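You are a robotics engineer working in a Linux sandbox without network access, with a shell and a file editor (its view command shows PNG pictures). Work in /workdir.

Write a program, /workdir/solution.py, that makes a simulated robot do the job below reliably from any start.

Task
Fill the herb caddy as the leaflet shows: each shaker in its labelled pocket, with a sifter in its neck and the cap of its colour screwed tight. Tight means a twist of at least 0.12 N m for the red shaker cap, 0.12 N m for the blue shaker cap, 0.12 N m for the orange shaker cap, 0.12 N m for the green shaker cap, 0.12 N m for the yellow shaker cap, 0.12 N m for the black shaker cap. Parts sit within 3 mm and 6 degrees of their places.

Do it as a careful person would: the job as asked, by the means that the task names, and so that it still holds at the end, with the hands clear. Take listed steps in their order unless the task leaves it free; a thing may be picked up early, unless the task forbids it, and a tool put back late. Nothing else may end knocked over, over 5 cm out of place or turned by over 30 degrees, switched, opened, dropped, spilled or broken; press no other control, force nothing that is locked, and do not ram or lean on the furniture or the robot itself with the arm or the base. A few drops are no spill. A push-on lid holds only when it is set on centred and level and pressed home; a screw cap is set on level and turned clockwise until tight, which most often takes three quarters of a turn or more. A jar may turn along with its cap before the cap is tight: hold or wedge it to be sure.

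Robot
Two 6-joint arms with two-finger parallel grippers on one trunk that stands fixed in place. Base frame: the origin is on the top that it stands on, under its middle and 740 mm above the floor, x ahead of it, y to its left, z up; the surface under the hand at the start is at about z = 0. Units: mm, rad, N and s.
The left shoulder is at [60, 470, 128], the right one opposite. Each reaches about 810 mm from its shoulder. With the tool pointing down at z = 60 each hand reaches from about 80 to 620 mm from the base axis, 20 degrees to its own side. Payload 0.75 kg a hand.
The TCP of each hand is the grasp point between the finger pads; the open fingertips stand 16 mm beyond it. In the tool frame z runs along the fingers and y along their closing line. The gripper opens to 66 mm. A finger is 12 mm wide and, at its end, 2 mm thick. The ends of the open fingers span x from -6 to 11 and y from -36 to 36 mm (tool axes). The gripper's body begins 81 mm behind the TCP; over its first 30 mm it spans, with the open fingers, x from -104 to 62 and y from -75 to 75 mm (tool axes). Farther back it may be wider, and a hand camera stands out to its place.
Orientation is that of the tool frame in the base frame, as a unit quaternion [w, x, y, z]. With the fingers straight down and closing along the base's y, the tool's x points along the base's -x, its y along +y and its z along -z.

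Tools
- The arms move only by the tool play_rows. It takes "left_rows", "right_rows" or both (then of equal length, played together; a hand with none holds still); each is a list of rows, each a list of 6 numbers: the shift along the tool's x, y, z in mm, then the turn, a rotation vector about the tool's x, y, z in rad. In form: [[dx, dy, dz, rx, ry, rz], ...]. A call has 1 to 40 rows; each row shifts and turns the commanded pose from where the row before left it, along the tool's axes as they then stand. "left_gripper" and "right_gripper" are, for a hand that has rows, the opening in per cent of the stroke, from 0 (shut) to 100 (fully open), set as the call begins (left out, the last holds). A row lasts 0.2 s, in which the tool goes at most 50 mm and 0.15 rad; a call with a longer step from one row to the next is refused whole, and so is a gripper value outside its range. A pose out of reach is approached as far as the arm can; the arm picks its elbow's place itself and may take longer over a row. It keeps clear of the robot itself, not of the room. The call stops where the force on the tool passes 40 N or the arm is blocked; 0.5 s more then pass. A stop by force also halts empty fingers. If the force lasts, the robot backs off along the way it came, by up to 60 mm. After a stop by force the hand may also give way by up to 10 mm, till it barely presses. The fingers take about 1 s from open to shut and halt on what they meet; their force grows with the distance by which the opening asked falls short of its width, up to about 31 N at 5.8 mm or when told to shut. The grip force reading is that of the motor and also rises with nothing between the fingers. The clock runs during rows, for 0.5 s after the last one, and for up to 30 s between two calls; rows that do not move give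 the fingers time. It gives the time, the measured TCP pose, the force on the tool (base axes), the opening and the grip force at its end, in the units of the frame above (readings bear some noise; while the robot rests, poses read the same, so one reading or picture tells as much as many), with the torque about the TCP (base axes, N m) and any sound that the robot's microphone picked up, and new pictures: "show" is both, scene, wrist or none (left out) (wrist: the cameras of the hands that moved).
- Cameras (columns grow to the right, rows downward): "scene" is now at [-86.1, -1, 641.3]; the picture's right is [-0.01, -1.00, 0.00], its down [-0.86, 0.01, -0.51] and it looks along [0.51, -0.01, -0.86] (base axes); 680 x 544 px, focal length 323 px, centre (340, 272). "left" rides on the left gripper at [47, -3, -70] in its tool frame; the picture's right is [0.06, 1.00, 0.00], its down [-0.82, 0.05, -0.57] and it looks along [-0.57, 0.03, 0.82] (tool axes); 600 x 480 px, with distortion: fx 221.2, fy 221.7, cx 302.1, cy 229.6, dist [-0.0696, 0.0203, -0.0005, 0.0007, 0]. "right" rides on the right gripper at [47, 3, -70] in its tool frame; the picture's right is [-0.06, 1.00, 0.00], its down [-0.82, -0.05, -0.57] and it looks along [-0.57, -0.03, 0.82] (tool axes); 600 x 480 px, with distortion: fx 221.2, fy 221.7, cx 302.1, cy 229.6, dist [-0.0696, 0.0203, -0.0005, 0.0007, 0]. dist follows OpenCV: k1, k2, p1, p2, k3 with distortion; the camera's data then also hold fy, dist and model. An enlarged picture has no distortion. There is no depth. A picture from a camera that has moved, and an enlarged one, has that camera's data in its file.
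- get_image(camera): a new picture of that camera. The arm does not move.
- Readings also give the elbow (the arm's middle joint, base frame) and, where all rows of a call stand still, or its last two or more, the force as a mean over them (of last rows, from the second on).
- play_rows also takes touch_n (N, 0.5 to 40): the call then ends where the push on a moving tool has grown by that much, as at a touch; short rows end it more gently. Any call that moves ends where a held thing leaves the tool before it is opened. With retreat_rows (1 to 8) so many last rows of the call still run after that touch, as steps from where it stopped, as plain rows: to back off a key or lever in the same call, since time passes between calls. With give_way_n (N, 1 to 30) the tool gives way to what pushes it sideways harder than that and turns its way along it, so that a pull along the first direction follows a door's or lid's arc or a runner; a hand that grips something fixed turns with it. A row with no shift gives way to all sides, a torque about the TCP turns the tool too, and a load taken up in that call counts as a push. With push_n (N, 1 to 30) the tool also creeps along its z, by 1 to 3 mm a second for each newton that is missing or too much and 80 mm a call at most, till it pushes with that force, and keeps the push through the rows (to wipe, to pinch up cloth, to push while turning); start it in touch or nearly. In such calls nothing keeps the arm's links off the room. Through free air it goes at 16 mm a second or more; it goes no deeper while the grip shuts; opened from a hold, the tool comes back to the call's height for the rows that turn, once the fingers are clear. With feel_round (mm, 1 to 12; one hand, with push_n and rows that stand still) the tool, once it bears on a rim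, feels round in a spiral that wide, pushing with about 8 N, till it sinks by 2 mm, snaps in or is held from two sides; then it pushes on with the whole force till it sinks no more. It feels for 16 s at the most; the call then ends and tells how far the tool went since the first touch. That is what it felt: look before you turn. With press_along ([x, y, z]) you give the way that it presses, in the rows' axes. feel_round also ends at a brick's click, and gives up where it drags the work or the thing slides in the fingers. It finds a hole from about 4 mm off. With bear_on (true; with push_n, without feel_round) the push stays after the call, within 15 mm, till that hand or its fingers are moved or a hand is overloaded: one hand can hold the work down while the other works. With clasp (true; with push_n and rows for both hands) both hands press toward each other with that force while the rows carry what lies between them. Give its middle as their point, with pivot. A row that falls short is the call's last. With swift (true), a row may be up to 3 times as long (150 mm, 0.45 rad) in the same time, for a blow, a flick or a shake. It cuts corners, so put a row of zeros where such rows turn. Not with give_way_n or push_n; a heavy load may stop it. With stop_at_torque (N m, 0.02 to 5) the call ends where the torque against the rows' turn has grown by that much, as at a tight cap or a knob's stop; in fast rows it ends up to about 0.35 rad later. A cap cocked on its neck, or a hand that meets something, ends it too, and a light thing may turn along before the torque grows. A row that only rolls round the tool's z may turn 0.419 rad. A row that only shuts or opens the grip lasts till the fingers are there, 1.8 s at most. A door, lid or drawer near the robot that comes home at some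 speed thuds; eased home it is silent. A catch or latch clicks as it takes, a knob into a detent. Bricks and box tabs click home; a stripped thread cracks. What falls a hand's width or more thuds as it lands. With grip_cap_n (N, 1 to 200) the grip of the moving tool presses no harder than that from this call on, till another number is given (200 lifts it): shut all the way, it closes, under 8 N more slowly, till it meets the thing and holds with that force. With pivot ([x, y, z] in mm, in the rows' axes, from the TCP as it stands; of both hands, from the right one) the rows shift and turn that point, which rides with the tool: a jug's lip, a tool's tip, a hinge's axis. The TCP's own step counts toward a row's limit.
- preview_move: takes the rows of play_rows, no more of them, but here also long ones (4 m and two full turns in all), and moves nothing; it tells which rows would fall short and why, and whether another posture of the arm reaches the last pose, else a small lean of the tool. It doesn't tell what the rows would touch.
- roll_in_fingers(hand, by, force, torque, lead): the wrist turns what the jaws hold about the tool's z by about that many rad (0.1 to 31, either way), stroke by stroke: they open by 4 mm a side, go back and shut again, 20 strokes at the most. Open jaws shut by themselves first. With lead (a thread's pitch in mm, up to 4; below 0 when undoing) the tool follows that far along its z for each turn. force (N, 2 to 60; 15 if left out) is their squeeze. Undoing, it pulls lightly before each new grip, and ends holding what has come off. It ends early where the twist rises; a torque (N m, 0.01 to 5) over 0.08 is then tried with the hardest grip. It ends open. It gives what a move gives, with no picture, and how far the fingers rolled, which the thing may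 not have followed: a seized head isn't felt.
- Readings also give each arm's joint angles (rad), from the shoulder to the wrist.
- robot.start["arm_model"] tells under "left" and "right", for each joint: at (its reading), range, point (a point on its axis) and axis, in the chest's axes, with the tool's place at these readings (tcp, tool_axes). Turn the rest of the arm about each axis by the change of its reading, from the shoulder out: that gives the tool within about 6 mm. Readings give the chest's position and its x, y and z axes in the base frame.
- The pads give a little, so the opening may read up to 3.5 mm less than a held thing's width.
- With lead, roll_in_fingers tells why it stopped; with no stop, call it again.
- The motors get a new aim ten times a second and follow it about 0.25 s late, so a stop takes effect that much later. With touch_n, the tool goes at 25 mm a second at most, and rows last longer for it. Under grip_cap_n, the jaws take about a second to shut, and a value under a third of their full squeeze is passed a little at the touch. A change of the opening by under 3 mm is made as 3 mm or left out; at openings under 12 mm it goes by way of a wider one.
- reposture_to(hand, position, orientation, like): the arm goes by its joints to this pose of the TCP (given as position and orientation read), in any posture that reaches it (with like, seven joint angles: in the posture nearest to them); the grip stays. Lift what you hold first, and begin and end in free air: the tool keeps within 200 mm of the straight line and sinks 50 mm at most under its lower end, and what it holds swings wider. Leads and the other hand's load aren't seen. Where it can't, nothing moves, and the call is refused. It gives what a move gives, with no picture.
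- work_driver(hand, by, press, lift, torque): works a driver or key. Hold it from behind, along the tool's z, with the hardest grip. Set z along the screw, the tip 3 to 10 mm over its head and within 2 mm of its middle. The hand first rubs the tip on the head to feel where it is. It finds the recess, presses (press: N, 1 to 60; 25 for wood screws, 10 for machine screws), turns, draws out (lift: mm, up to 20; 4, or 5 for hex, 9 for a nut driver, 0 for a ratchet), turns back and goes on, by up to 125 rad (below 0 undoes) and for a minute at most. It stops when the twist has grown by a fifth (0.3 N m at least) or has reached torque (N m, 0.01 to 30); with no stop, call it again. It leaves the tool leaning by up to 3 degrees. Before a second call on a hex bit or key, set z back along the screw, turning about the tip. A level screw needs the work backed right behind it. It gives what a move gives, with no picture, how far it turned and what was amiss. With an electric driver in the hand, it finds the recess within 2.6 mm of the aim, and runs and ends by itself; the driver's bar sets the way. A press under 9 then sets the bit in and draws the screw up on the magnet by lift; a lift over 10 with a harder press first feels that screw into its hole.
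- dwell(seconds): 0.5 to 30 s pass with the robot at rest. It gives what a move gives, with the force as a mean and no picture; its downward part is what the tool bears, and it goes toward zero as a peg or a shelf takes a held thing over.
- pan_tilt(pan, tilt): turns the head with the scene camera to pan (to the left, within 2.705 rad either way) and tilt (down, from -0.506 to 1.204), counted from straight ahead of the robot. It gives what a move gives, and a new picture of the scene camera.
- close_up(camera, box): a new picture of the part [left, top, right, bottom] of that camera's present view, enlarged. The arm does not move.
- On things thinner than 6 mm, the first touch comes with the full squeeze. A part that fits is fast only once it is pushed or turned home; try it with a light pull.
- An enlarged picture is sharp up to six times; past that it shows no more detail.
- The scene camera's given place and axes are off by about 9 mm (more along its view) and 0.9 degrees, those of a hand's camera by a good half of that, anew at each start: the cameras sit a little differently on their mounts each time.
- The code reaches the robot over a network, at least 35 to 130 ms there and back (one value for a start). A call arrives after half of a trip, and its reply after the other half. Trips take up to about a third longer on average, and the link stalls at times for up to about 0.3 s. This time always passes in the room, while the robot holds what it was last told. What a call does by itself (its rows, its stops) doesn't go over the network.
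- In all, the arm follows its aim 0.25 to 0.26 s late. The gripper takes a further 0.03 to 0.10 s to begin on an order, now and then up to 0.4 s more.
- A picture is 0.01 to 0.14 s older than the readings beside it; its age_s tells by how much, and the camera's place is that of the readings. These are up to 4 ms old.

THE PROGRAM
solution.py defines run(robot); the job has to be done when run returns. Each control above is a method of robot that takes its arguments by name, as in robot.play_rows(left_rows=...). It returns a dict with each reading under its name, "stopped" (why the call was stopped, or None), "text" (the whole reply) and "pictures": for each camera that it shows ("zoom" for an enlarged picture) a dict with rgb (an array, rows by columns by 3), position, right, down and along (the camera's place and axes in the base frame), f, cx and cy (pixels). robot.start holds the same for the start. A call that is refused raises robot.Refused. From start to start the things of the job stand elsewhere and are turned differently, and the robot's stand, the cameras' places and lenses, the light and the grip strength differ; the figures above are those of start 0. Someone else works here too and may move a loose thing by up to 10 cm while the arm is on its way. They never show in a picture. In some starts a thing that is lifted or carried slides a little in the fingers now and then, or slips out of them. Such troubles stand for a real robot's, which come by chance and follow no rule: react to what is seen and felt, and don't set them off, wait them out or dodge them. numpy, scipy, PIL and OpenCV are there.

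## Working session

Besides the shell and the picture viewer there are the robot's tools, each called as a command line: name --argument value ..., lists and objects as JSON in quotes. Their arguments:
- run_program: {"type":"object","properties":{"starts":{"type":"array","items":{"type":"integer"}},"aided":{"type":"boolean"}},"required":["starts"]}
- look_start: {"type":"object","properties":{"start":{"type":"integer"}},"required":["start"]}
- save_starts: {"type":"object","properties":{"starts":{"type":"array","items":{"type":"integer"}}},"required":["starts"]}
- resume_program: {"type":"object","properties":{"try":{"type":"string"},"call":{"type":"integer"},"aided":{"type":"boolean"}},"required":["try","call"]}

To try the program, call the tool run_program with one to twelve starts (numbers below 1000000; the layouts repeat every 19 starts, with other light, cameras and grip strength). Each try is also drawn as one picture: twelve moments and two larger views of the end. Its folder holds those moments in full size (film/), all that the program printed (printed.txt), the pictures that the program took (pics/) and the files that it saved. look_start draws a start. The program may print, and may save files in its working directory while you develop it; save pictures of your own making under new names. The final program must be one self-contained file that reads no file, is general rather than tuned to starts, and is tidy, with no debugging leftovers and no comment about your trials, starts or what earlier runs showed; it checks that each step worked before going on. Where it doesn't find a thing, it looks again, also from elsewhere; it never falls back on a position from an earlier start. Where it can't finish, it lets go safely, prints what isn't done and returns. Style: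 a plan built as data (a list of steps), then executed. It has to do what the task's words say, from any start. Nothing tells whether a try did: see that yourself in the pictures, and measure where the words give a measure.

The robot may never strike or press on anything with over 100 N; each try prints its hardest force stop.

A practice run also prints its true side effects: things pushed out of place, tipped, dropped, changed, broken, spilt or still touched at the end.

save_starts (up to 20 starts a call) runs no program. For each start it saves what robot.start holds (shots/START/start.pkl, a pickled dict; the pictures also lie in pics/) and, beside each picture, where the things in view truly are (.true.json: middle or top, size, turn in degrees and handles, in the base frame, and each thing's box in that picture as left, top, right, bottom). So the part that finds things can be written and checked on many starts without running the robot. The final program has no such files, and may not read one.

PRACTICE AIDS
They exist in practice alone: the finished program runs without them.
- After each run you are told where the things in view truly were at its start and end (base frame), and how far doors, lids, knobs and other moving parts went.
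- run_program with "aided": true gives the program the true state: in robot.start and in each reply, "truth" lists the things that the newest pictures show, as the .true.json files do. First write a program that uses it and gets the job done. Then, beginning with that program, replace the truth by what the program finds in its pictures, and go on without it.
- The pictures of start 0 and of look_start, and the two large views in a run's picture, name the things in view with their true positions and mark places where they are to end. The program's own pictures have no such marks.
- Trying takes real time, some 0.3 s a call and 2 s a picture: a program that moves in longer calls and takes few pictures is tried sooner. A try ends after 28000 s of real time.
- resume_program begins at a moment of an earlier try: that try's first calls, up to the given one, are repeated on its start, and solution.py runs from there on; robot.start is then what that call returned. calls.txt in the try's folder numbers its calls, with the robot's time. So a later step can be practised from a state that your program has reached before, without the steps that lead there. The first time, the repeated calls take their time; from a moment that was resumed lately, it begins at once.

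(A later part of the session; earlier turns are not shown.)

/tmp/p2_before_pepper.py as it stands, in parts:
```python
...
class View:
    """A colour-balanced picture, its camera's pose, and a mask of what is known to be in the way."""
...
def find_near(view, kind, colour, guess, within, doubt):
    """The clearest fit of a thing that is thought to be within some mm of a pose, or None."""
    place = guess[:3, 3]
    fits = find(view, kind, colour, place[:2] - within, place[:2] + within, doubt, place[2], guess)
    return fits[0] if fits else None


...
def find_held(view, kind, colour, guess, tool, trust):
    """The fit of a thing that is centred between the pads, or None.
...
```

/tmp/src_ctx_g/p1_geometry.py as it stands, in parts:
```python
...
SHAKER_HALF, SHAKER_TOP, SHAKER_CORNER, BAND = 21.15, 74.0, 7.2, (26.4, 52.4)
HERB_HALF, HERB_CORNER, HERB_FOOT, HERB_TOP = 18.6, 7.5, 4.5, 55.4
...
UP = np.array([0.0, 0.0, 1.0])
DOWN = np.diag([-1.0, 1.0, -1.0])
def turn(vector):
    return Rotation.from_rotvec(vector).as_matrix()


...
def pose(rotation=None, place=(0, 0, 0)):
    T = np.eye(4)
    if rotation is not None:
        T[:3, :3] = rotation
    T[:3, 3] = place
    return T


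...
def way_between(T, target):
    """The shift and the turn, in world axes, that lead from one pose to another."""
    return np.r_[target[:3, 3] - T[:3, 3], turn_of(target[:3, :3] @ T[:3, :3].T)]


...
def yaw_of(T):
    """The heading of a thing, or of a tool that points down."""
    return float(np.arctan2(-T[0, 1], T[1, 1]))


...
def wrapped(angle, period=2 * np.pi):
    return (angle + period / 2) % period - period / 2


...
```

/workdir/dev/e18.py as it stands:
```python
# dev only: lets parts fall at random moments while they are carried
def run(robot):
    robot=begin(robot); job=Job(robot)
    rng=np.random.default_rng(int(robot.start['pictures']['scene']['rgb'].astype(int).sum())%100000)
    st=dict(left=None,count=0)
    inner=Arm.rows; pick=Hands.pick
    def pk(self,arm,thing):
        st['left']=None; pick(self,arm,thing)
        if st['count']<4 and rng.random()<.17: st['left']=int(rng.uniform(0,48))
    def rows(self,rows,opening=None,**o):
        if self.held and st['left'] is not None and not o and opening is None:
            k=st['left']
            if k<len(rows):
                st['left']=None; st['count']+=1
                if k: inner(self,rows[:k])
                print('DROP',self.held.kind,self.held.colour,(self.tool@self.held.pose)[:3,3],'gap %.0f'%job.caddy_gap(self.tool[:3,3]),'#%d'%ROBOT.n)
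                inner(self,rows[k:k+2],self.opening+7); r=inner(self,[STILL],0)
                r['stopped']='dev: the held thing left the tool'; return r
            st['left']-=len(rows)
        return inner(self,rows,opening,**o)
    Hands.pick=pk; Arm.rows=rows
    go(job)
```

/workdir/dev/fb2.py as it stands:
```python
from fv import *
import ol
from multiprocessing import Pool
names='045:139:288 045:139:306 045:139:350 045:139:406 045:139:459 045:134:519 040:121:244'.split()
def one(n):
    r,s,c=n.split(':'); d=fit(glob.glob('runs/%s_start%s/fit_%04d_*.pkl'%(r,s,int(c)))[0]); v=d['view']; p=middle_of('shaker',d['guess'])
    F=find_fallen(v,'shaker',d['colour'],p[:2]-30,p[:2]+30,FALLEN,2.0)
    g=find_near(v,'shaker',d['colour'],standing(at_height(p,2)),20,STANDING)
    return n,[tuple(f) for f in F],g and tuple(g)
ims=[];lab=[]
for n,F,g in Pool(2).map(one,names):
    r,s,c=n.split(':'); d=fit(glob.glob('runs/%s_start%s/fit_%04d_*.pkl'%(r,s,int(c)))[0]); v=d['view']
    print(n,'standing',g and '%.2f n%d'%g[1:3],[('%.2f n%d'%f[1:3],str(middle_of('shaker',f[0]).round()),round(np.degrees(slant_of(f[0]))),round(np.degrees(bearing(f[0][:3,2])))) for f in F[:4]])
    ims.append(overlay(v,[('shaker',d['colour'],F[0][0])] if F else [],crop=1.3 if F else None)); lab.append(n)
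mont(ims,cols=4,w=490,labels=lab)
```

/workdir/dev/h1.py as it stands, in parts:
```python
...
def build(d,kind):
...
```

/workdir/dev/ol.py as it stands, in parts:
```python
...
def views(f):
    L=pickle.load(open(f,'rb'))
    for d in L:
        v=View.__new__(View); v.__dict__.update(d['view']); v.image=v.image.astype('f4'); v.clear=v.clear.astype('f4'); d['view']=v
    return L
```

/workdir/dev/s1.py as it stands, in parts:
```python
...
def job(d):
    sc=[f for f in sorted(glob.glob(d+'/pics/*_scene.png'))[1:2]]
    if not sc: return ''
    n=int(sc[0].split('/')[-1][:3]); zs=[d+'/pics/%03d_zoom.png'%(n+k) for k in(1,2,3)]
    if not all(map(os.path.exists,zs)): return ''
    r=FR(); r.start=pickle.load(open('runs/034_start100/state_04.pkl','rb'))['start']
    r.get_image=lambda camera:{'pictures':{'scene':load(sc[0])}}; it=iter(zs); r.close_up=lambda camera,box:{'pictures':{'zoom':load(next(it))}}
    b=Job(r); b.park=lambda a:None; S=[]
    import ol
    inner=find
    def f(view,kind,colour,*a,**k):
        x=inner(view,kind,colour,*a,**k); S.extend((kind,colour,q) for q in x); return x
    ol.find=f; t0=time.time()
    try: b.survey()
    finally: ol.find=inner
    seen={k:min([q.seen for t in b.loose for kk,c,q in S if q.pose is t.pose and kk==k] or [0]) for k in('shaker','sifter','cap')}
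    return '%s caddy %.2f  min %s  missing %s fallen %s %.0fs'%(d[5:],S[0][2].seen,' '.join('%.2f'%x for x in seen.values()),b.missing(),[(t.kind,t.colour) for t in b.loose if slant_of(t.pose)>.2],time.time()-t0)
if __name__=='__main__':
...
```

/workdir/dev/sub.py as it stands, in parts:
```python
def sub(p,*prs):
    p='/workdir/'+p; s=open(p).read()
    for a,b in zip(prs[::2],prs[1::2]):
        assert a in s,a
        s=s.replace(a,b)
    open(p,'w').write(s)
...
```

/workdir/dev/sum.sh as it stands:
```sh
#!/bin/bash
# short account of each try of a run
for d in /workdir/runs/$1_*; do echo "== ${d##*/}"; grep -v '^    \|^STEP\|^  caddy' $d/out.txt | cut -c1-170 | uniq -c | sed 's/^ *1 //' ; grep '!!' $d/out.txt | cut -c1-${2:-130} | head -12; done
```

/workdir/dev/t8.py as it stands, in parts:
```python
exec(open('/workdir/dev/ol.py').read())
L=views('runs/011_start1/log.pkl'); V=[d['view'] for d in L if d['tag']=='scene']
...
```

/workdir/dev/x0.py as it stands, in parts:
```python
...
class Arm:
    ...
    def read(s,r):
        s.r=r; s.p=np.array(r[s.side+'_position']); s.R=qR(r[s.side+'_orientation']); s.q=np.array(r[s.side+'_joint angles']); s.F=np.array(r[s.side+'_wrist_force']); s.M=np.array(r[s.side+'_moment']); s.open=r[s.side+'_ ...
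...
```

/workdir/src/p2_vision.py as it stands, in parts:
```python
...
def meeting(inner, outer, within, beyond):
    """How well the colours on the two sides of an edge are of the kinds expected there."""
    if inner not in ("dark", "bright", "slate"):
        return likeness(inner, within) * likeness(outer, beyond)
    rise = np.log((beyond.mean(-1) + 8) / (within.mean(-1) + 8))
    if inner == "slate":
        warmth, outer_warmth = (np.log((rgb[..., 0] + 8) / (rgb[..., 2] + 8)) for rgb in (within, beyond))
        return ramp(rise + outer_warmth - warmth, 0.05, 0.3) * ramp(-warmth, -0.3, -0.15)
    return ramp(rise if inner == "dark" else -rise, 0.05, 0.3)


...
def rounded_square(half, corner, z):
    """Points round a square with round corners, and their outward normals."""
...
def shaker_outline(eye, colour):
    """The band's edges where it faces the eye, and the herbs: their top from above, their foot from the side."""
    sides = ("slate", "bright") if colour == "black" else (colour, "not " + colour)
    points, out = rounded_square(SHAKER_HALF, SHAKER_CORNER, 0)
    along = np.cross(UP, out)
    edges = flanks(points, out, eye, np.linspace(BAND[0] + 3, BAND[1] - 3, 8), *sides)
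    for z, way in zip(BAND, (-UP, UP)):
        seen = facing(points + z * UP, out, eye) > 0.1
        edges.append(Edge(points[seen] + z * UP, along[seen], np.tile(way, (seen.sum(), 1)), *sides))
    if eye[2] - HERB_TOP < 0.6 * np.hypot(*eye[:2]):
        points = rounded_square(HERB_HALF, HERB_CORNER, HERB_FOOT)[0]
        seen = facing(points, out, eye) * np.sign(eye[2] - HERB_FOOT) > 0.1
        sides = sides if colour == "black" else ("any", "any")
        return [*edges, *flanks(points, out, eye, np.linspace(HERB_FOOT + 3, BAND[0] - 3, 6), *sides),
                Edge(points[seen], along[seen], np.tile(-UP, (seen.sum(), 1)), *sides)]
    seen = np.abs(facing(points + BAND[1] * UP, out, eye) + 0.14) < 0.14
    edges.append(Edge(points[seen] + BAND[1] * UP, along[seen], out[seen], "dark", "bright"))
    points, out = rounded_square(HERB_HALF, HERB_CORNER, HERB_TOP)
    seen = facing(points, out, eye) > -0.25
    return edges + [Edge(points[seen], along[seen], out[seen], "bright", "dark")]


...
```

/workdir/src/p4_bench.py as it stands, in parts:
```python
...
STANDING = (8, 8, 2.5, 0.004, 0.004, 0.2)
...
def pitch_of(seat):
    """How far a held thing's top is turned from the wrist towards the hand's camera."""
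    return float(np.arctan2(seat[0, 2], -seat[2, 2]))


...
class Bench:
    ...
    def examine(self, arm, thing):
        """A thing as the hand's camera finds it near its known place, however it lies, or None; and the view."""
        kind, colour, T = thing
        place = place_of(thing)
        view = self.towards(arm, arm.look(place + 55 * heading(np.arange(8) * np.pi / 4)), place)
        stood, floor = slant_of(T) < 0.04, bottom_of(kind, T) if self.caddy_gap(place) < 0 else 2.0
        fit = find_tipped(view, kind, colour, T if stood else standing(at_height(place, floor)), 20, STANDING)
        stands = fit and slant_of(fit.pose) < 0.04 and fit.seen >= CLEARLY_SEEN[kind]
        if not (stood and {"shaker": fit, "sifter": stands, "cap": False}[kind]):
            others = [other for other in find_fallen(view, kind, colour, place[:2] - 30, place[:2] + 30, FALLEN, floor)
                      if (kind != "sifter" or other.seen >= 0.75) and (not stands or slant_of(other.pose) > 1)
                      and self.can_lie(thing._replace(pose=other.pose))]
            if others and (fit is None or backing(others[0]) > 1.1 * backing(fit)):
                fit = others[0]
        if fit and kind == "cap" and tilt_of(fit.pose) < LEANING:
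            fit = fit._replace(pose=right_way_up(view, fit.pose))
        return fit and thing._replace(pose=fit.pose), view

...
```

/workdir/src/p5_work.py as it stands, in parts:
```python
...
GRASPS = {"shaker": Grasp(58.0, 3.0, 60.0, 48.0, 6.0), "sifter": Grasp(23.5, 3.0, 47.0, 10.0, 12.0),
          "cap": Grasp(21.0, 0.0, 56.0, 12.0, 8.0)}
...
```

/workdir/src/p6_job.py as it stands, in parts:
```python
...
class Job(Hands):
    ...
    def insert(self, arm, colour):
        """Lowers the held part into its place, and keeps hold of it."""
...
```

```bash
cd /workdir && cat > dev/cmpb.py <<'EOF'
from h1 import *
from multiprocessing import Pool
OLD={}
for f in ('/workdir/src/p1_geometry.py','/tmp/p2_before_pepper.py'): exec(open(f).read(),OLD)
def mk(x):
    v=View.__new__(View); v.__dict__.update(x); v.image=v.image.astype('f4'); v.clear=v.clear.astype('f4'); return v
def nominal(d):
    g=GRASPS[d['kind']]; s=d['seat']
    if abs(pitch_of(s))>.5: return s
    t=yaw_of(s); t-=wrapped(t,np.pi/2)
    return pose(DOWN@turn(-t*UP),(g.ahead,0,g.height))
def line(name,typ,a,b):
    s=lambda f:'none' if f is None else '%.2f n%d'%(f[1],f[2])
    d=way_between(a[0],b[0])*[1,1,1,57,57,57] if a and b else np.zeros(6)
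    return typ,name,a and a[1],b and b[1],d,'%s %s old %s new %s %s'%(name,typ,s(a),s(b),d.round(1))
def held(d):
    g=d['tool']@nominal(d)
    return [line(d['name'],'held',OLD['find_held'](d['view'],'shaker','black',g,d['tool'],1.4),find_held(d['view'],'shaker','black',g,d['tool'],1.4))]
def run_(d):
    out=[]
    try: D=build(d,'shaker')
    except Exception as e: return []
    for x in D:
        if x['colour']!='black' or x['type']=='held': continue
        v=mk(x['view']); w={'examine':20,'sight':8,'confirm':10}[x['type']]
        g=x['guess']; f=find_near(v,'shaker','black',g,w,STANDING)
        out.append(line(x['name'],x['type'],OLD['find_near'](v,'shaker','black',g,w,STANDING),f))
    return out
H=[x for r in('040','041','045') for x in views('/tmp/held_%s_shaker.pkl'%r) if x['colour']=='black']
with Pool(2) as p: R=[x for r in p.map(held,H)+p.map(run_,sorted(glob.glob('runs/04[01]_*'))) for x in r]
for t in('held','examine','sight','confirm'):
    S=[x for x in R if x[0]==t]; B=[x for x in S if x[2] and x[3]]
    print(t,len(S),'old',np.percentile([x[2] for x in B],[0,10,50]),'new',np.percentile([x[3] for x in B],[0,10,50]),np.mean([x[4] for x in B],0),np.std([x[4] for x in B],0))
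    for x in S:
        if not(x[2] and x[3]) or np.abs(x[4][:3]).max()>1.5: print('   ',x[5])
EOF
python3 dev/cmpb.py; sed -i "s/fallen %s %.0fs'%(d\[5:\],S\[0\]\[2\].seen,' '.join('%.2f'%x for x in seen.values()),b.missing(),\[(t.kind,t.colour) for t in b.loose if slant_of(t.pose)>.2\]/hints %s %.0fs'%(d[5:],S[0][2].seen,' '.join('%.2f'%x for x in seen.values()),b.missing(),[(t.kind,t.colour,str(place_of(t).round())) for t in b.hints]/" dev/s1.py; python3 dev/s1.py 040 041
```

```text
held 71 old [0.55 0.62 0.7 ] new [0.56 0.63 0.73] [-0.13 -0.79  0.09 -0.98  0.06 -0.07] [0.39 3.9  1.54 4.06 0.43 0.58]
    040:114:233 held old 0.71 n57 new 0.78 n59 [-0.1 -0.3  2.1  0.2 -0.3  0.1]
    045:134:351 held old 0.68 n67 new 0.70 n57 [-0.4  0.6  5.5 -0.4 -0.7  0.8]
    045:134:398 held old 0.70 n69 new 0.68 n57 [-0.4  0.4  5.8 -0.5 -0.6  0.9]
    045:137:289 held old 0.75 n70 new 0.61 n50 [-1.5  0.6  7.1  2.7  0.5 -3.5]
    045:141:232 held old 0.65 n54 new 0.62 n53 [-0.1 -3.4 -1.9 -5.8  0.2 -2.3]
    045:141:246 held old 0.64 n52 new 0.68 n58 [ -1.7 -31.9   3.5 -31.    1.5  -0.3]
    045:141:259 held old 0.67 n56 new 0.61 n50 [-0.5 -4.3 -2.3 -6.8  0.3 -1. ]
    045:141:270 held old 0.73 n59 new 0.66 n54 [-0.2 -4.2 -2.9 -6.6 -0.3  0.8]
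    045:141:281 held old 0.70 n57 new 0.66 n55 [ 0.1 -3.9 -2.5 -6.2 -0.6  1.1]
    045:141:296 held old 0.75 n62 new 0.66 n54 [-0.  -4.1 -0.1 -7.2 -0.4  0.1]
    045:141:321 held old 0.70 n54 new 0.77 n61 [-0.7 -4.4 -2.4 -6.5  0.8 -0.6]
examine 26 old [0.62 0.75 0.83] new [0.52 0.7  0.83] [-0.01 -0.01  0.06 -0.   -0.    0.05] [0.04 0.06 0.35 0.06 0.05 0.28]
    131:198 examine old 0.80 n90 new 0.83 n93 [-0.1 -0.2  1.6  0.  -0.1  1.2]
sight 28 old [0.77 0.82 0.86] new [0.75 0.8  0.86] [-0.   -0.01 -0.04 -0.   -0.01  0.02] [0.08 0.06 0.26 0.05 0.06 0.23]
    121:246 sight old none new none [0. 0. 0. 0. 0. 0.]
    130:234 sight old none new none [0. 0. 0. 0. 0. 0.]
confirm 19 old [0.66 0.72 0.77] new [0.51 0.58 0.7 ] [ 0.04  0.02 -0.18  0.05 -0.03 -0.13] [0.19 0.4  0.82 0.07 0.08 0.35]
    115:272 confirm old 0.77 n82 new 0.51 n55 [ 0.2 -1.5  0.7  0.2 -0.   0.4]
    123:235 confirm old 0.77 n85 new 0.70 n78 [ 0.7  0.7 -3.1  0.1 -0.1 -0.4]
040_start112 caddy 0.99  min 0.76 0.95 0.80  missing [] hints [] 8s
040_start113 caddy 0.99  min 0.77 0.94 0.70  missing [] hints [] 8s
040_start114 caddy 0.99  min 0.82 0.94 0.70  missing [] hints [] 9s
040_start115 caddy 1.00  min 0.80 0.90 0.90  missing [('cap', 'black')] hints [('cap', 'black', '[ 323. -317.   15.]'), ('cap', 'black', '[ 379. -151.   18.]')] 28s
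040_start118 caddy 1.00  min 0.75 0.94 0.89  missing [('cap', 'black')] hints [('cap', 'black', '[ 316. -336.   13.]')] 26s
040_start119 caddy 1.00  min 0.80 0.88 0.87  missing [('cap', 'black')] hints [('cap', 'black', '[ 314. -321.   14.]'), ('cap', 'black', '[ 303. -311.   31.]')] 27s
040_start120 caddy 0.97  min 0.84 0.93 0.73  missing [] hints [] 8s
040_start121 caddy 1.00  min 0.72 0.91 0.70  missing [] hints [] 8s
041_start122 caddy 0.97  min 0.84 0.95 0.89  missing [('cap', 'black')] hints [('cap', 'black', '[ 333. -316.   14.]'), ('cap', 'black', '[ 385. -219.   21.]')] 25s
041_start123 caddy 1.00  min 0.79 0.90 0.75  missing [] hints [] 8s
041_start124 caddy 1.00  min 0.84 0.92 0.71  missing [] hints [] 8s
041_start125 caddy 0.98  min 0.79 0.91 0.87  missing [('cap', 'black')] hints [('cap', 'black', '[ 319. -319.   15.]'), ('cap', 'black', '[544.  73.  24.]')] 25s
041_start126 caddy 1.00  min 0.78 0.92 0.79  missing [] hints [] 8s
041_start127 caddy 0.99  min 0.84 0.92 0.73  missing [] hints [] 8s
041_start128 caddy 0.99  min 0.75 0.92 0.90  missing [('cap', 'black')] hints [('cap', 'black', '[ 324. -332.   13.]'), ('cap', 'black', '[ 311. -321.   33.]')] 24s
041_start129 caddy 0.99  min 0.82 0.93 0.73  missing [] hints [] 9s
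041_start130 caddy 0.97  min 0.78 0.93 0.72  missing [] hints [] 8s
041_start131 caddy 0.98  min 0.81 0.93 0.72  missing [] hints [] 9s
041_start211 caddy 0.94  min 0.83 0.95 0.70  missing [] hints [] 8s
041_start212 caddy 0.97  min 0.81 0.93 0.76  missing [] hints [] 8s
```

```bash
cd /workdir && cat > /tmp/ed6.py <<'EOF'
import sys; sys.path.insert(0,'/workdir/dev')
from sub import *
sub('src/p2_vision.py',
'''    sides = ("slate", "bright") if colour == "black" else (colour, "not " + colour)
    points, out = rounded_square(SHAKER_HALF''','''    side_on = eye[2] - HERB_TOP < 0.6 * np.hypot(*eye[:2])
    sides = ("slate" if side_on else "dark", "bright") if colour == "black" else (colour, "not " + colour)
    points, out = rounded_square(SHAKER_HALF''',
'''    if eye[2] - HERB_TOP < 0.6 * np.hypot(*eye[:2]):
''','''    if side_on:
''',
'''    """How well the colours on the two sides of an edge are of the kinds expected there."""
''','''    """How well the colours on the two sides of an edge are of the kinds expected there.

    Three kinds are relative to the outer side: "dark", "bright", and "slate", which is darker or bluer.
    """
''')
EOF
python3 /tmp/ed6.py; python3 dev/fb2.py | cut -c1-150; python3 dev/cmpb.py; dev/build.sh dev/e18.py
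```

```text
045:139:288 standing 0.55 n42 [('0.79 n65', '[206. 161.  22.]', 84, -86), ('0.60 n49', '[209. 161.  24.]', 82, -86)]
045:139:306 standing None [('0.83 n68', '[206. 161.  22.]', 85, -86), ('0.83 n68', '[206. 161.  22.]', 86, -86), ('0.82 n68', '[206. 161.  22.]', 87, 
045:139:350 standing None [('0.65 n53', '[209. 160.  24.]', 81, -87), ('0.65 n53', '[208. 160.  23.]', 85, -86), ('0.60 n56', '[205. 166.  33.]', 95, 
045:139:406 standing None [('0.69 n79', '[206. 162.  22.]', 89, -86), ('0.69 n79', '[206. 162.  22.]', 89, -86), ('0.76 n62', '[208. 163.  22.]', 93, 
045:139:459 standing None [('0.74 n85', '[206. 162.  22.]', 89, -86), ('0.74 n85', '[206. 162.  22.]', 89, -86), ('0.72 n83', '[206. 162.  22.]', 89, 
045:134:519 standing None [('0.78 n75', '[177.  79.  21.]', 90, -90), ('0.77 n74', '[177.  79.  21.]', 90, -90), ('0.76 n71', '[177.  79.  21.]', 90, 
040:121:244 standing None [('0.72 n68', '[312. -97.  36.]', 106, 88), ('0.71 n67', '[314. -97.  35.]', 106, 88), ('0.70 n66', '[313. -94.  28.]', 102,
held 71 old [0.55 0.62 0.7 ] new [0.59 0.63 0.7 ] [ 0.01  0.   -0.02  0.   -0.02 -0.  ] [0.05 0.04 0.13 0.07 0.1  0.05]
examine 26 old [0.62 0.75 0.83] new [0.62 0.75 0.83] [0. 0. 0. 0. 0. 0.] [0. 0. 0. 0. 0. 0.]
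sight 28 old [0.77 0.82 0.86] new [0.77 0.82 0.86] [0. 0. 0. 0. 0. 0.] [0. 0. 0. 0. 0. 0.]
    121:246 sight old none new none [0. 0. 0. 0. 0. 0.]
    130:234 sight old none new none [0. 0. 0. 0. 0. 0.]
confirm 19 old [0.66 0.72 0.77] new [0.66 0.72 0.77] [0. 0. 0. 0. 0. 0.] [0. 0. 0. 0. 0. 0.]
2249 solution.py
```

```bash
cd /workdir && python3 - <<'EOF'
import sys; sys.path.insert(0,'/workdir/dev')
from sub import *
sub('src/p4_bench.py','''        if not (stood and {"shaker": fit, "sifter": stands, "cap": False}[kind]):
''','''        if kind == "cap" or not (stood and stands):
''')
EOF
dev/build.sh dev/e18.py
```

```text
2249 solution.py
```

run_program --starts '[139,140,141,138,134,142,143,144]' --aided true

```text
start 139: the program ran to its end; ended at 1531 s after 948 calls; force stops 0; side effects: none; picture: runs/046_start139/film.png
truly, at the start (base frame, mm): bamboo herb caddy middle [352.0, -29.0, 17.0], turned 178.0 degrees; garlic shaker middle [431.0, 326.0, 41.0], turned -92.0 degrees; white sifter middle [285.0, 317.0, 11.0], turned -87.0 degrees; oregano shaker middle [435.0, 254.0, 41.0], turned -83.0 degrees; white sifter middle [289.0, 245.0, 11.0], turned -87.0 degrees; salt shaker middle [439.0, 182.0, 41.0], turned -79.0 degrees; white sifter middle [294.0, 173.0, 11.0], turned -87.0 degrees; chilli shaker middle [449.0, -226.0, 41.0], turned -93.0 degrees; white sifter middle [303.0, -232.0, 11.0], turned -88.0 degrees; pepper shaker middle [452.0, -298.0, 41.0], turned -84.0 degrees; white sifter middle [306.0, -303.0, 11.0], turned -88.0 degrees; seasoning shaker middle [454.0, -370.0, 41.0], turned -80.0 degrees; white sifter middle [288.0, -362.0, 11.0], turned 40.0 degrees; red shaker cap middle [358.0, 321.0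, 15.0], turned -87.0 degrees; blue shaker cap middle [362.0, 249.0, 15.0], turned -87.0 degrees; orange shaker cap middle [367.0, 178.0, 15.0], turned -87.0 degrees
truly, at the end (base frame, mm): bamboo herb caddy middle [314.0, 18.0, 17.0], turned 178.0 degrees; garlic shaker middle [392.0, 48.0, 49.0], turned -4.0 degrees; oregano shaker middle [388.0, -35.0, 49.0], turned 177.0 degrees; salt shaker middle [240.0, 53.0, 49.0], turned 85.0 degrees; chilli shaker middle [313.0, -31.0, 49.0], turned 176.0 degrees; pepper shaker middle [316.0, 50.0, 49.0], turned -94.0 degrees; seasoning shaker middle [237.0, -29.0, 49.0], turned -3.0 degrees; red shaker cap middle [313.0, -31.0, 86.0], turned 136.0 degrees; blue shaker cap middle [240.0, 53.0, 86.0], turned -110.0 degrees; orange shaker cap middle [237.0, -29.0, 86.0], turned -116.0 degrees; green shaker cap middle [388.0, -35.0, 86.0], turned -90.0 degrees; yellow shaker cap middle [392.0, 48.0, 86.0], turned 71.0 degrees; black shaker cap middle [316.0, 50.0, 86.0], turned -122.0 degrees; letter r block middle [344.0, 505.0, 13.0], turned -176.0 degrees; letter p block middle [282.0, 533.0, 13.0], turned -98.0 degrees; second steel tray middle [378.0, -301.0, 6.0], turned -88.0 degrees

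start 140: the program ran to its end; ended at 1679 s after 994 calls; force stops 0; side effects: none; picture: runs/046_start140/film.png
truly, at the start (base frame, mm): bamboo herb caddy middle [303.0, 30.0, 17.0], turned 170.0 degrees; garlic shaker middle [387.0, 385.0, 41.0], turned -90.0 degrees; white sifter middle [242.0, 373.0, 11.0], turned -85.0 degrees; oregano shaker middle [393.0, 313.0, 41.0], turned -81.0 degrees; white sifter middle [248.0, 301.0, 11.0], turned -85.0 degrees; salt shaker middle [399.0, 241.0, 41.0], turned -77.0 degrees; white sifter middle [254.0, 229.0, 11.0], turned -85.0 degrees; chilli shaker middle [394.0, -178.0, 41.0], turned -95.0 degrees; white sifter middle [248.0, -178.0, 11.0], turned -90.0 degrees; pepper shaker middle [394.0, -250.0, 41.0], turned -86.0 degrees; white sifter middle [175.0, -257.0, 7.0], turned 8.0 degrees; seasoning shaker middle [394.0, -322.0, 41.0], turned -82.0 degrees; white sifter middle [221.0, -324.0, 11.0], turned -134.0 degrees; red shaker cap middle [314.0, 379.0, 15.0], turned -85.0 degrees; blue shaker cap middle [320.0, 307.0, 15.0], turned -85.0 degrees; orange shaker cap middle [326.0, 235.0, 15.0], turned -85.0 degrees
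truly, at the end (base frame, mm): bamboo herb caddy middle [303.0, 30.0, 17.0], turned 170.0 degrees; garlic shaker middle [384.0, 48.0, 49.0], turned -102.0 degrees; oregano shaker middle [370.0, -32.0, 49.0], turned 168.0 degrees; salt shaker middle [234.0, 75.0, 49.0], turned 78.0 degrees; chilli shaker middle [294.0, -19.0, 49.0], turned 168.0 degrees; pepper shaker middle [308.0, 61.0, 49.0], turned 78.0 degrees; seasoning shaker middle [220.0, -6.0, 49.0], turned -13.0 degrees; red shaker cap middle [294.0, -19.0, 86.0], turned -101.0 degrees; blue shaker cap middle [234.0, 75.0, 86.0], turned 152.0 degrees; orange shaker cap middle [220.0, -6.0, 86.0], turned -136.0 degrees; green shaker cap middle [370.0, -32.0, 86.0], turned -90.0 degrees; yellow shaker cap middle [384.0, 48.0, 86.0], turned 3.0 degrees; black shaker cap middle [308.0, 61.0, 86.0], turned -53.0 degrees; first steel tray middle [319.0, 307.0, 6.0], turned -85.0 degrees; letter r block middle [294.0, 555.0, 13.0], turned -176.0 degrees; second steel tray middle [320.0, -250.0, 6.0], turned -90.0 degrees

start 141: the program ran to its end; ended at 814 s after 518 calls; force stops 0; side effects: none; picture: runs/046_start141/film.png
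truly, at the start (base frame, mm): bamboo herb caddy middle [294.0, 54.0, 17.0], turned 86.0 degrees; garlic shaker middle [388.0, 394.0, 41.0], turned -94.0 degrees; white sifter middle [242.0, 392.0, 11.0], turned -89.0 degrees; oregano shaker middle [390.0, 322.0, 41.0], turned -85.0 degrees; white sifter middle [244.0, 320.0, 11.0], turned -89.0 degrees; salt shaker middle [391.0, 250.0, 41.0], turned -81.0 degrees; white sifter middle [245.0, 248.0, 11.0], turned -89.0 degrees; chilli shaker middle [394.0, -178.0, 41.0], turned -95.0 degrees; white sifter middle [248.0, -178.0, 11.0], turned -90.0 degrees; pepper shaker middle [394.0, -250.0, 41.0], turned -86.0 degrees; white sifter middle [163.0, -232.0, 7.0], turned -20.0 degrees; seasoning shaker middle [394.0, -322.0, 41.0], turned -82.0 degrees; white sifter middle [93.0, -306.0, 7.0], turned -126.0 degrees; red shaker cap middle [315.0, 393.0, 15.0], turned -89.0 degrees; blue shaker cap middle [317.0, 321.0, 15.0], turned -89.0 degrees; orange shaker cap middle [318.0, 249.0, 15.0], turned -89.0 degrees
truly, at the end (base frame, mm): bamboo herb caddy middle [294.0, 54.0, 17.0], turned 86.0 degrees; garlic shaker middle [321.0, -25.0, 49.0], turned 176.0 degrees; white sifter middle [242.0, 392.0, 11.0], turned -89.0 degrees; oregano shaker middle [239.0, -19.0, 49.0], turned 176.0 degrees; white sifter middle [244.0, 320.0, 11.0], turned -89.0 degrees; salt shaker middle [331.0, 128.0, 49.0], turned -93.0 degrees; white sifter middle [250.0, 132.0, 87.0], turned 45.0 degrees; chilli shaker middle [244.0, 57.0, 49.0], turned -94.0 degrees; white sifter middle [62.0, 26.0, 7.0], turned -29.0 degrees; pepper shaker middle [326.0, 51.0, 49.0], turned -3.0 degrees; white sifter middle [163.0, -232.0, 7.0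], turned -20.0 degrees; seasoning shaker middle [249.0, 132.0, 49.0], turned 176.0 degrees; white sifter middle [93.0, -306.0, 7.0], turned -126.0 degrees; red shaker cap middle [315.0, 393.0, 15.0], turned -89.0 degrees; blue shaker cap middle [317.0, 321.0, 15.0], turned -89.0 degrees; orange shaker cap middle [318.0, 249.0, 15.0], turned -89.0 degrees

start 138: the program ran to its end; ended at 1876 s after 1106 calls; force stops 0; side effects: none; picture: runs/046_start138/film.png
truly, at the start (base frame, mm): bamboo herb caddy middle [301.0, 33.0, 17.0], turned -64.0 degrees; garlic shaker middle [394.0, 394.0, 41.0], turned -94.0 degrees; white sifter middle [248.0, 391.0, 11.0], turned -89.0 degrees; oregano shaker middle [395.0, 322.0, 41.0], turned -85.0 degrees; white sifter middle [249.0, 319.0, 11.0], turned -89.0 degrees; salt shaker middle [397.0, 250.0, 41.0], turned -81.0 degrees; white sifter middle [251.0, 247.0, 11.0], turned -89.0 degrees; chilli shaker middle [394.0, -178.0, 41.0], turned -95.0 degrees; white sifter middle [248.0, -178.0, 11.0], turned -90.0 degrees; pepper shaker middle [394.0, -250.0, 41.0], turned -86.0 degrees; white sifter middle [180.0, -339.0, 9.0], turned -90.0 degrees; seasoning shaker middle [394.0, -322.0, 41.0], turned -82.0 degrees; white sifter middle [254.0, -285.0, 11.0], turned 100.0 degrees; red shaker cap middle [321.0, 393.0, 15.0], turned -89.0 degrees; blue shaker cap middle [322.0, 321.0, 15.0], turned -89.0 degrees; orange shaker cap middle [324.0, 249.0, 15.0], turned -89.0 degrees
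truly, at the end (base frame, mm): bamboo herb caddy middle [295.0, 25.0, 17.0], turned -63.0 degrees; garlic shaker middle [232.0, 78.0, 49.0], turned -155.0 degrees; oregano shaker middle [304.0, 115.0, 49.0], turned -66.0 degrees; salt shaker middle [302.0, -58.0, 49.0], turned 26.0 degrees; chilli shaker middle [339.0, 48.0, 49.0], turned -64.0 degrees; pepper shaker middle [266.0, 10.0, 49.0], turned 25.0 degrees; seasoning shaker middle [375.0, -20.0, 49.0], turned -64.0 degrees; red shaker cap middle [339.0, 48.0, 86.0], turned -82.0 degrees; blue shaker cap middle [302.0, -58.0, 86.0], turned 8.0 degrees; orange shaker cap middle [375.0, -20.0, 86.0], turned 87.0 degrees; green shaker cap middle [304.0, 115.0, 86.0], turned -48.0 degrees; yellow shaker cap middle [232.0, 78.0, 86.0], turned 31.0 degrees; black shaker cap middle [266.0, 10.0, 86.0], turned 48.0 degrees; first steel tray middle [269.0, 281.0, 6.0], turned -66.0 degrees; letter r block middle [294.0, 555.0, 13.0], turned -176.0 degrees; second steel tray middle [320.0, -250.0, 6.0], turned -90.0 degrees

start 134: the program ran to its end; ended at 965 s after 512 calls; force stops 0; side effects: none; picture: runs/046_start134/film.png
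truly, at the start (base frame, mm): bamboo herb caddy middle [362.0, 15.0, 17.0], turned -90.0 degrees; garlic shaker middle [400.0, 388.0, 41.0], turned -94.0 degrees; white sifter middle [254.0, 387.0, 11.0], turned -89.0 degrees; oregano shaker middle [400.0, 316.0, 41.0], turned -85.0 degrees; white sifter middle [254.0, 315.0, 11.0], turned -89.0 degrees; salt shaker middle [401.0, 244.0, 41.0], turned -81.0 degrees; white sifter middle [255.0, 243.0, 11.0], turned -89.0 degrees; chilli shaker middle [394.0, -178.0, 41.0], turned -95.0 degrees; white sifter middle [248.0, -178.0, 11.0], turned -90.0 degrees; pepper shaker middle [394.0, -250.0, 41.0], turned -86.0 degrees; white sifter middle [263.0, -292.0, 11.0], turned -21.0 degrees; seasoning shaker middle [394.0, -322.0, 41.0], turned -82.0 degrees; white sifter middle [172.0, -279.0, 7.0], turned -27.0 degrees; red shaker cap middle [327.0, 388.0, 15.0], turned -89.0 degrees; blue shaker cap middle [327.0, 316.0, 15.0], turned -89.0 degrees; orange shaker cap middle [328.0, 244.0, 15.0], turned -89.0 degrees
truly, at the end (base frame, mm): bamboo herb caddy middle [344.0, 35.0, 17.0], turned -89.0 degrees; garlic shaker middle [400.0, 388.0, 41.0], turned -94.0 degrees; white sifter middle [254.0, 387.0, 11.0], turned -89.0 degrees; oregano shaker middle [323.0, 180.0, 45.0], turned 51.0 degrees; white sifter middle [254.0, 315.0, 11.0], turned -89.0 degrees; salt shaker middle [401.0, 244.0, 41.0], turned -81.0 degrees; white sifter middle [255.0, 243.0, 11.0], turned -89.0 degrees; chilli shaker middle [393.0, 36.0, 49.0], turned -88.0 degrees; white sifter middle [248.0, -178.0, 11.0], turned -90.0 degrees; pepper shaker middle [394.0, -250.0, 41.0], turned -86.0 degrees; white sifter middle [263.0, -292.0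, 11.0], turned -21.0 degrees; seasoning shaker middle [395.0, -40.0, 49.0], turned -178.0 degrees; white sifter middle [172.0, -279.0, 7.0], turned -27.0 degrees; red shaker cap middle [327.0, 388.0, 15.0], turned -89.0 degrees; blue shaker cap middle [327.0, 316.0, 15.0], turned -89.0 degrees; orange shaker cap middle [332.0, 256.0, 15.0], turned -83.0 degrees

start 142: the program ran to its end; ended at 1583 s after 973 calls; force stops 0; side effects: none; picture: runs/046_start142/film.png
truly, at the start (base frame, mm): bamboo herb caddy middle [323.0, -7.0, 17.0], turned 180.0 degrees; garlic shaker middle [405.0, 384.0, 41.0], turned -95.0 degrees; white sifter middle [259.0, 385.0, 11.0], turned -90.0 degrees; oregano shaker middle [405.0, 312.0, 41.0], turned -86.0 degrees; white sifter middle [259.0, 313.0, 11.0], turned -90.0 degrees; salt shaker middle [405.0, 240.0, 41.0], turned -82.0 degrees; white sifter middle [259.0, 241.0, 11.0], turned -90.0 degrees; chilli shaker middle [394.0, -178.0, 41.0], turned -95.0 degrees; white sifter middle [248.0, -178.0, 11.0], turned -90.0 degrees; pepper shaker middle [394.0, -250.0, 41.0], turned -86.0 degrees; white sifter middle [255.0, -313.0, 11.0], turned -167.0 degrees; seasoning shaker middle [394.0, -322.0, 41.0], turned -82.0 degrees; white sifter middle [97.0, -298.0, 7.0], turned 28.0 degrees; red shaker cap middle [332.0, 385.0, 15.0], turned -90.0 degrees; blue shaker cap middle [332.0, 313.0, 15.0], turned -90.0 degrees; orange shaker cap middle [332.0, 241.0, 15.0], turned -90.0 degrees
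truly, at the end (base frame, mm): bamboo herb caddy middle [314.0, 9.0, 17.0], turned 180.0 degrees; garlic shaker middle [390.0, 41.0, 49.0], turned -93.0 degrees; oregano shaker middle [390.0, -41.0, 49.0], turned -92.0 degrees; salt shaker middle [238.0, 42.0, 49.0], turned 88.0 degrees; chilli shaker middle [314.0, -40.0, 49.0], turned 178.0 degrees; pepper shaker middle [313.0, 41.0, 49.0], turned 88.0 degrees; seasoning shaker middle [237.0, -40.0, 49.0], turned -4.0 degrees; red shaker cap middle [314.0, -40.0, 86.0], turned 104.0 degrees; blue shaker cap middle [238.0, 42.0, 86.0], turned 171.0 degrees; orange shaker cap middle [237.0, -40.0, 86.0], turned -149.0 degrees; green shaker cap middle [390.0, -41.0, 86.0], turned -155.0 degrees; yellow shaker cap middle [390.0, 41.0, 86.0], turned -33.0 degrees; black shaker cap middle [313.0, 41.0, 86.0], turned -91.0 degrees; first steel tray middle [331.0, 313.0, 6.0], turned -90.0 degrees; letter r block middle [294.0, 555.0, 13.0], turned -176.0 degrees; second steel tray middle [320.0, -250.0, 6.0], turned -90.0 degrees

start 143: the program ran to its end; ended at 4870 s after 1512 calls; force stops 0; side effects: none; picture: runs/046_start143/film.png
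truly, at the start (base frame, mm): bamboo herb caddy middle [298.0, 36.0, 17.0], turned -7.0 degrees; garlic shaker middle [395.0, 361.0, 41.0], turned -96.0 degrees; white sifter middle [249.0, 363.0, 11.0], turned -91.0 degrees; oregano shaker middle [393.0, 289.0, 41.0], turned -87.0 degrees; white sifter middle [247.0, 291.0, 11.0], turned -91.0 degrees; salt shaker middle [392.0, 217.0, 41.0], turned -83.0 degrees; white sifter middle [246.0, 219.0, 11.0], turned -91.0 degrees; chilli shaker middle [400.0, -167.0, 41.0], turned -94.0 degrees; white sifter middle [254.0, -170.0, 11.0], turned -89.0 degrees; pepper shaker middle [402.0, -239.0, 41.0], turned -85.0 degrees; white sifter middle [118.0, -243.0, 7.0], turned 15.0 degrees; seasoning shaker middle [403.0, -311.0, 41.0], turned -81.0 degrees; white sifter middle [170.0, -346.0, 7.0], turned 83.0 degrees; red shaker cap middle [322.0, 362.0, 15.0], turned -91.0 degrees; blue shaker cap middle [320.0, 290.0, 15.0], turned -91.0 degrees; orange shaker cap middle [319.0, 218.0, 15.0], turned -91.0 degrees
truly, at the end (base frame, mm): bamboo herb caddy middle [288.0, 25.0, 17.0], turned -6.0 degrees; garlic shaker middle [208.0, 1.0, 49.0], turned 174.0 degrees; white sifter middle [294.0, 74.0, 87.0], turned 17.0 degrees; oregano shaker middle [217.0, 83.0, 49.0], turned 174.0 degrees; white sifter middle [282.0, 128.0, 26.0], turned 54.0 degrees; salt shaker middle [360.0, -15.0, 49.0], turned -6.0 degrees; white sifter middle [368.0, 67.0, 87.0], turned -30.0 degrees; chilli shaker middle [294.0, 75.0, 49.0], turned -5.0 degrees; white sifter middle [217.0, 83.0, 87.0], turned 135.0 degrees; pepper shaker middle [285.0, -8.0, 49.0], turned -96.0 degrees; white sifter middle [359.0, -15.0, 87.0], turned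 -90.0 degrees; seasoning shaker middle [368.0, 67.0, 49.0], turned -6.0 degrees; white sifter middle [285.0, -8.0, 87.0], turned 105.0 degrees; red shaker cap middle [317.0, 329.0, 15.0], turned -90.0 degrees; blue shaker cap middle [261.0, 244.0, 15.0], turned -132.0 degrees; orange shaker cap middle [306.0, 162.0, 15.0], turned -44.0 degrees

start 144: the program ran to its end; ended at 1280 s after 802 calls; force stops 0; side effects: none; picture: runs/046_start144/film.png
truly, at the start (base frame, mm): bamboo herb caddy middle [348.0, 35.0, 17.0], turned -78.0 degrees; garlic shaker middle [398.0, 382.0, 41.0], turned -98.0 degrees; white sifter middle [253.0, 390.0, 11.0], turned -93.0 degrees; oregano shaker middle [394.0, 310.0, 41.0], turned -89.0 degrees; white sifter middle [249.0, 318.0, 11.0], turned -93.0 degrees; salt shaker middle [391.0, 238.0, 41.0], turned -85.0 degrees; white sifter middle [245.0, 246.0, 11.0], turned -93.0 degrees; chilli shaker middle [394.0, -178.0, 41.0], turned -95.0 degrees; white sifter middle [248.0, -178.0, 11.0], turned -90.0 degrees; pepper shaker middle [394.0, -250.0, 41.0], turned -86.0 degrees; white sifter middle [109.0, -254.0, 7.0], turned 106.0 degrees; seasoning shaker middle [394.0, -322.0, 41.0], turned -82.0 degrees; white sifter middle [213.0, -328.0, 11.0], turned -175.0 degrees; red shaker cap middle [325.0, 386.0, 15.0], turned -93.0 degrees; blue shaker cap middle [322.0, 314.0, 15.0], turned -93.0 degrees; orange shaker cap middle [318.0, 242.0, 15.0], turned -93.0 degrees
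truly, at the end (base frame, mm): bamboo herb caddy middle [317.0, 14.0, 17.0], turned -78.0 degrees; garlic shaker middle [269.0, 82.0, 49.0], turned -172.0 degrees; oregano shaker middle [349.0, 98.0, 49.0], turned 101.0 degrees; salt shaker middle [301.0, -67.0, 49.0], turned -81.0 degrees; chilli shaker middle [365.0, 24.0, 49.0], turned -80.0 degrees; pepper shaker middle [285.0, 8.0, 49.0], turned 9.0 degrees; seasoning shaker middle [382.0, -50.0, 49.0], turned -169.0 degrees; red shaker cap middle [365.0, 24.0, 86.0], turned -92.0 degrees; blue shaker cap middle [301.0, -67.0, 86.0], turned -176.0 degrees; orange shaker cap middle [382.0, -50.0, 86.0], turned -154.0 degrees; green shaker cap middle [349.0, 98.0, 86.0], turned -47.0 degrees; yellow shaker cap middle [269.0, 82.0, 86.0], turned -6.0 degrees; black shaker cap middle [285.0, 8.0, 86.0], turned -87.0 degrees; first steel tray middle [321.0, 314.0, 6.0], turned -93.0 degrees; letter r block middle [294.0, 555.0, 13.0], turned -176.0 degrees; second steel tray middle [320.0, -250.0, 6.0], turned -90.0 degrees
```

```bash
cd /workdir; dev/sum.sh 046
```

```text
== 046_start134
DROP shaker green [321.9 220.7  36.3] gap 60 #163
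stand the green shaker in its pocket: the part has slipped from the fingers
      6 stand the green shaker in its pocket: no shaker is to be found
FAILED stand the green shaker in its pocket
== 046_start138
calibrate the right arm: the right hand does not see the caddy where it was
DROP shaker orange [ 313.6 -192.3   35.5] gap 83 #119
stand the orange shaker in its pocket: the part has slipped from the fingers
DROP shaker blue [160.8 -58.9  23.3] gap 79 #285
stand the blue shaker in its pocket: the left arm was stopped: dev: the held thing left the tool
stand the blue shaker in its pocket: the table is not free there
stand the blue shaker in its pocket: the part is not where it was
put a sifter in the yellow shaker: the fingers did not close on the sifter
DROP cap green [181.7 -58.5  52.2] gap 59 #785
screw the green cap tight: the part has slipped from the fingers
DONE call 1106 t 1875.7 real 2360
== 046_start139
stand the orange shaker in its pocket: the part has slipped from the fingers
DROP shaker yellow [423.9 243.5  27.4] gap 135 #264
stand the yellow shaker in its pocket: the part has slipped from the fingers
DROP cap orange [233.7 -22.2 103.9] gap -36 #501
screw the orange cap tight: the left arm was stopped: dev: the held thing left the tool
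screw the orange cap tight: the part has slipped from the fingers
DROP cap blue [235.5  61.3 115.3] gap -42 #713
screw the blue cap tight: the part has slipped from the fingers
DROP cap black [ 310.9 -383.8   30.1] gap 322 #786
screw the black cap tight: the part has slipped from the fingers
DONE call 948 t 1531.4 real 1921
    !! 85 stopped in row 5 (right hand): the held thing left the tool; the commanded pose is now the measured one []
    !! 507 stopped (left hand): the held thing left the tool; the commanded pose is now the measured one []
== 046_start140
DROP cap blue [253.8 162.5  69.8] gap 41 #614
screw the blue cap tight: the part has slipped from the fingers
DROP cap blue [109.6 224.3  51.8] gap 135 #645
screw the blue cap tight: the part has slipped from the fingers
DROP cap yellow [ 313.1 -244.5   28.4] gap 178 #827
screw the yellow cap tight: the part has slipped from the fingers
DROP cap yellow [378.6  45.6 116.1] gap -43 #869
screw the yellow cap tight: the part has slipped from the fingers
screw the yellow cap tight: the fingers did not close on the cap
DONE call 994 t 1679.1 real 2170
== 046_start141
DROP shaker orange [138.9 -82.2  22.7] gap 60 #90
stand the orange shaker in its pocket: the part has slipped from the fingers
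DROP shaker green [316.5 129.7  44.7] gap -41 #200
stand the green shaker in its pocket: the part has slipped from the fingers
DROP shaker green [236.9 -25.3  36.5] gap -37 #262
DROP sifter None [211.4  48.1  98.1] gap -5 #412
put a sifter in the red shaker: the part has slipped from the fingers
      6 put a sifter in the red shaker: the left arm was stopped: None
FAILED put a sifter in the red shaker
    !! 413 None [('heard', 'thud')]
== 046_start142
DROP shaker blue [326.5 159.4  26.6] gap 61 #184
stand the blue shaker in its pocket: the part has slipped from the fingers
stand the black shaker in its pocket: the part has slipped from the fingers
DROP sifter None [246.2 355.3  26.7] gap 256 #490
put a sifter in the yellow shaker: the part has slipped from the fingers
DROP cap orange [235.5 -37.3 100.2] gap -38 #550
screw the orange cap tight: the part has slipped from the fingers
DONE call 973 t 1582.5 real 2016
    !! 256 stopped in row 6 (left hand): the held thing left the tool; the commanded pose is now the measured one []
== 046_start143
stand the blue shaker in its pocket: the part has slipped from the fingers
stand the blue shaker in its pocket: the part is not where it was
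stand the yellow shaker in its pocket: the shaker does not sit well in the fingers
stand the yellow shaker in its pocket: the part is not where it was
DROP sifter None [267.5 122.7  93.3] gap 16 #475
put a sifter in the red shaker: the part has slipped from the fingers
put a sifter in the black shaker: the part is not where it was
DROP sifter None [ 195.3 -250.9   30. ] gap 194 #819
put a sifter in the black shaker: the part has slipped from the fingers
      6 put a sifter in the yellow shaker: no sifter is to be found
put a sifter in the yellow shaker: the part is not where it was
FAILED put a sifter in the yellow shaker
    !! 224 stopped in row 8 (left hand): the held thing left the tool; the commanded pose is now the measured one []
== 046_start144
DONE call 802 t 1280.2 real 1691
```

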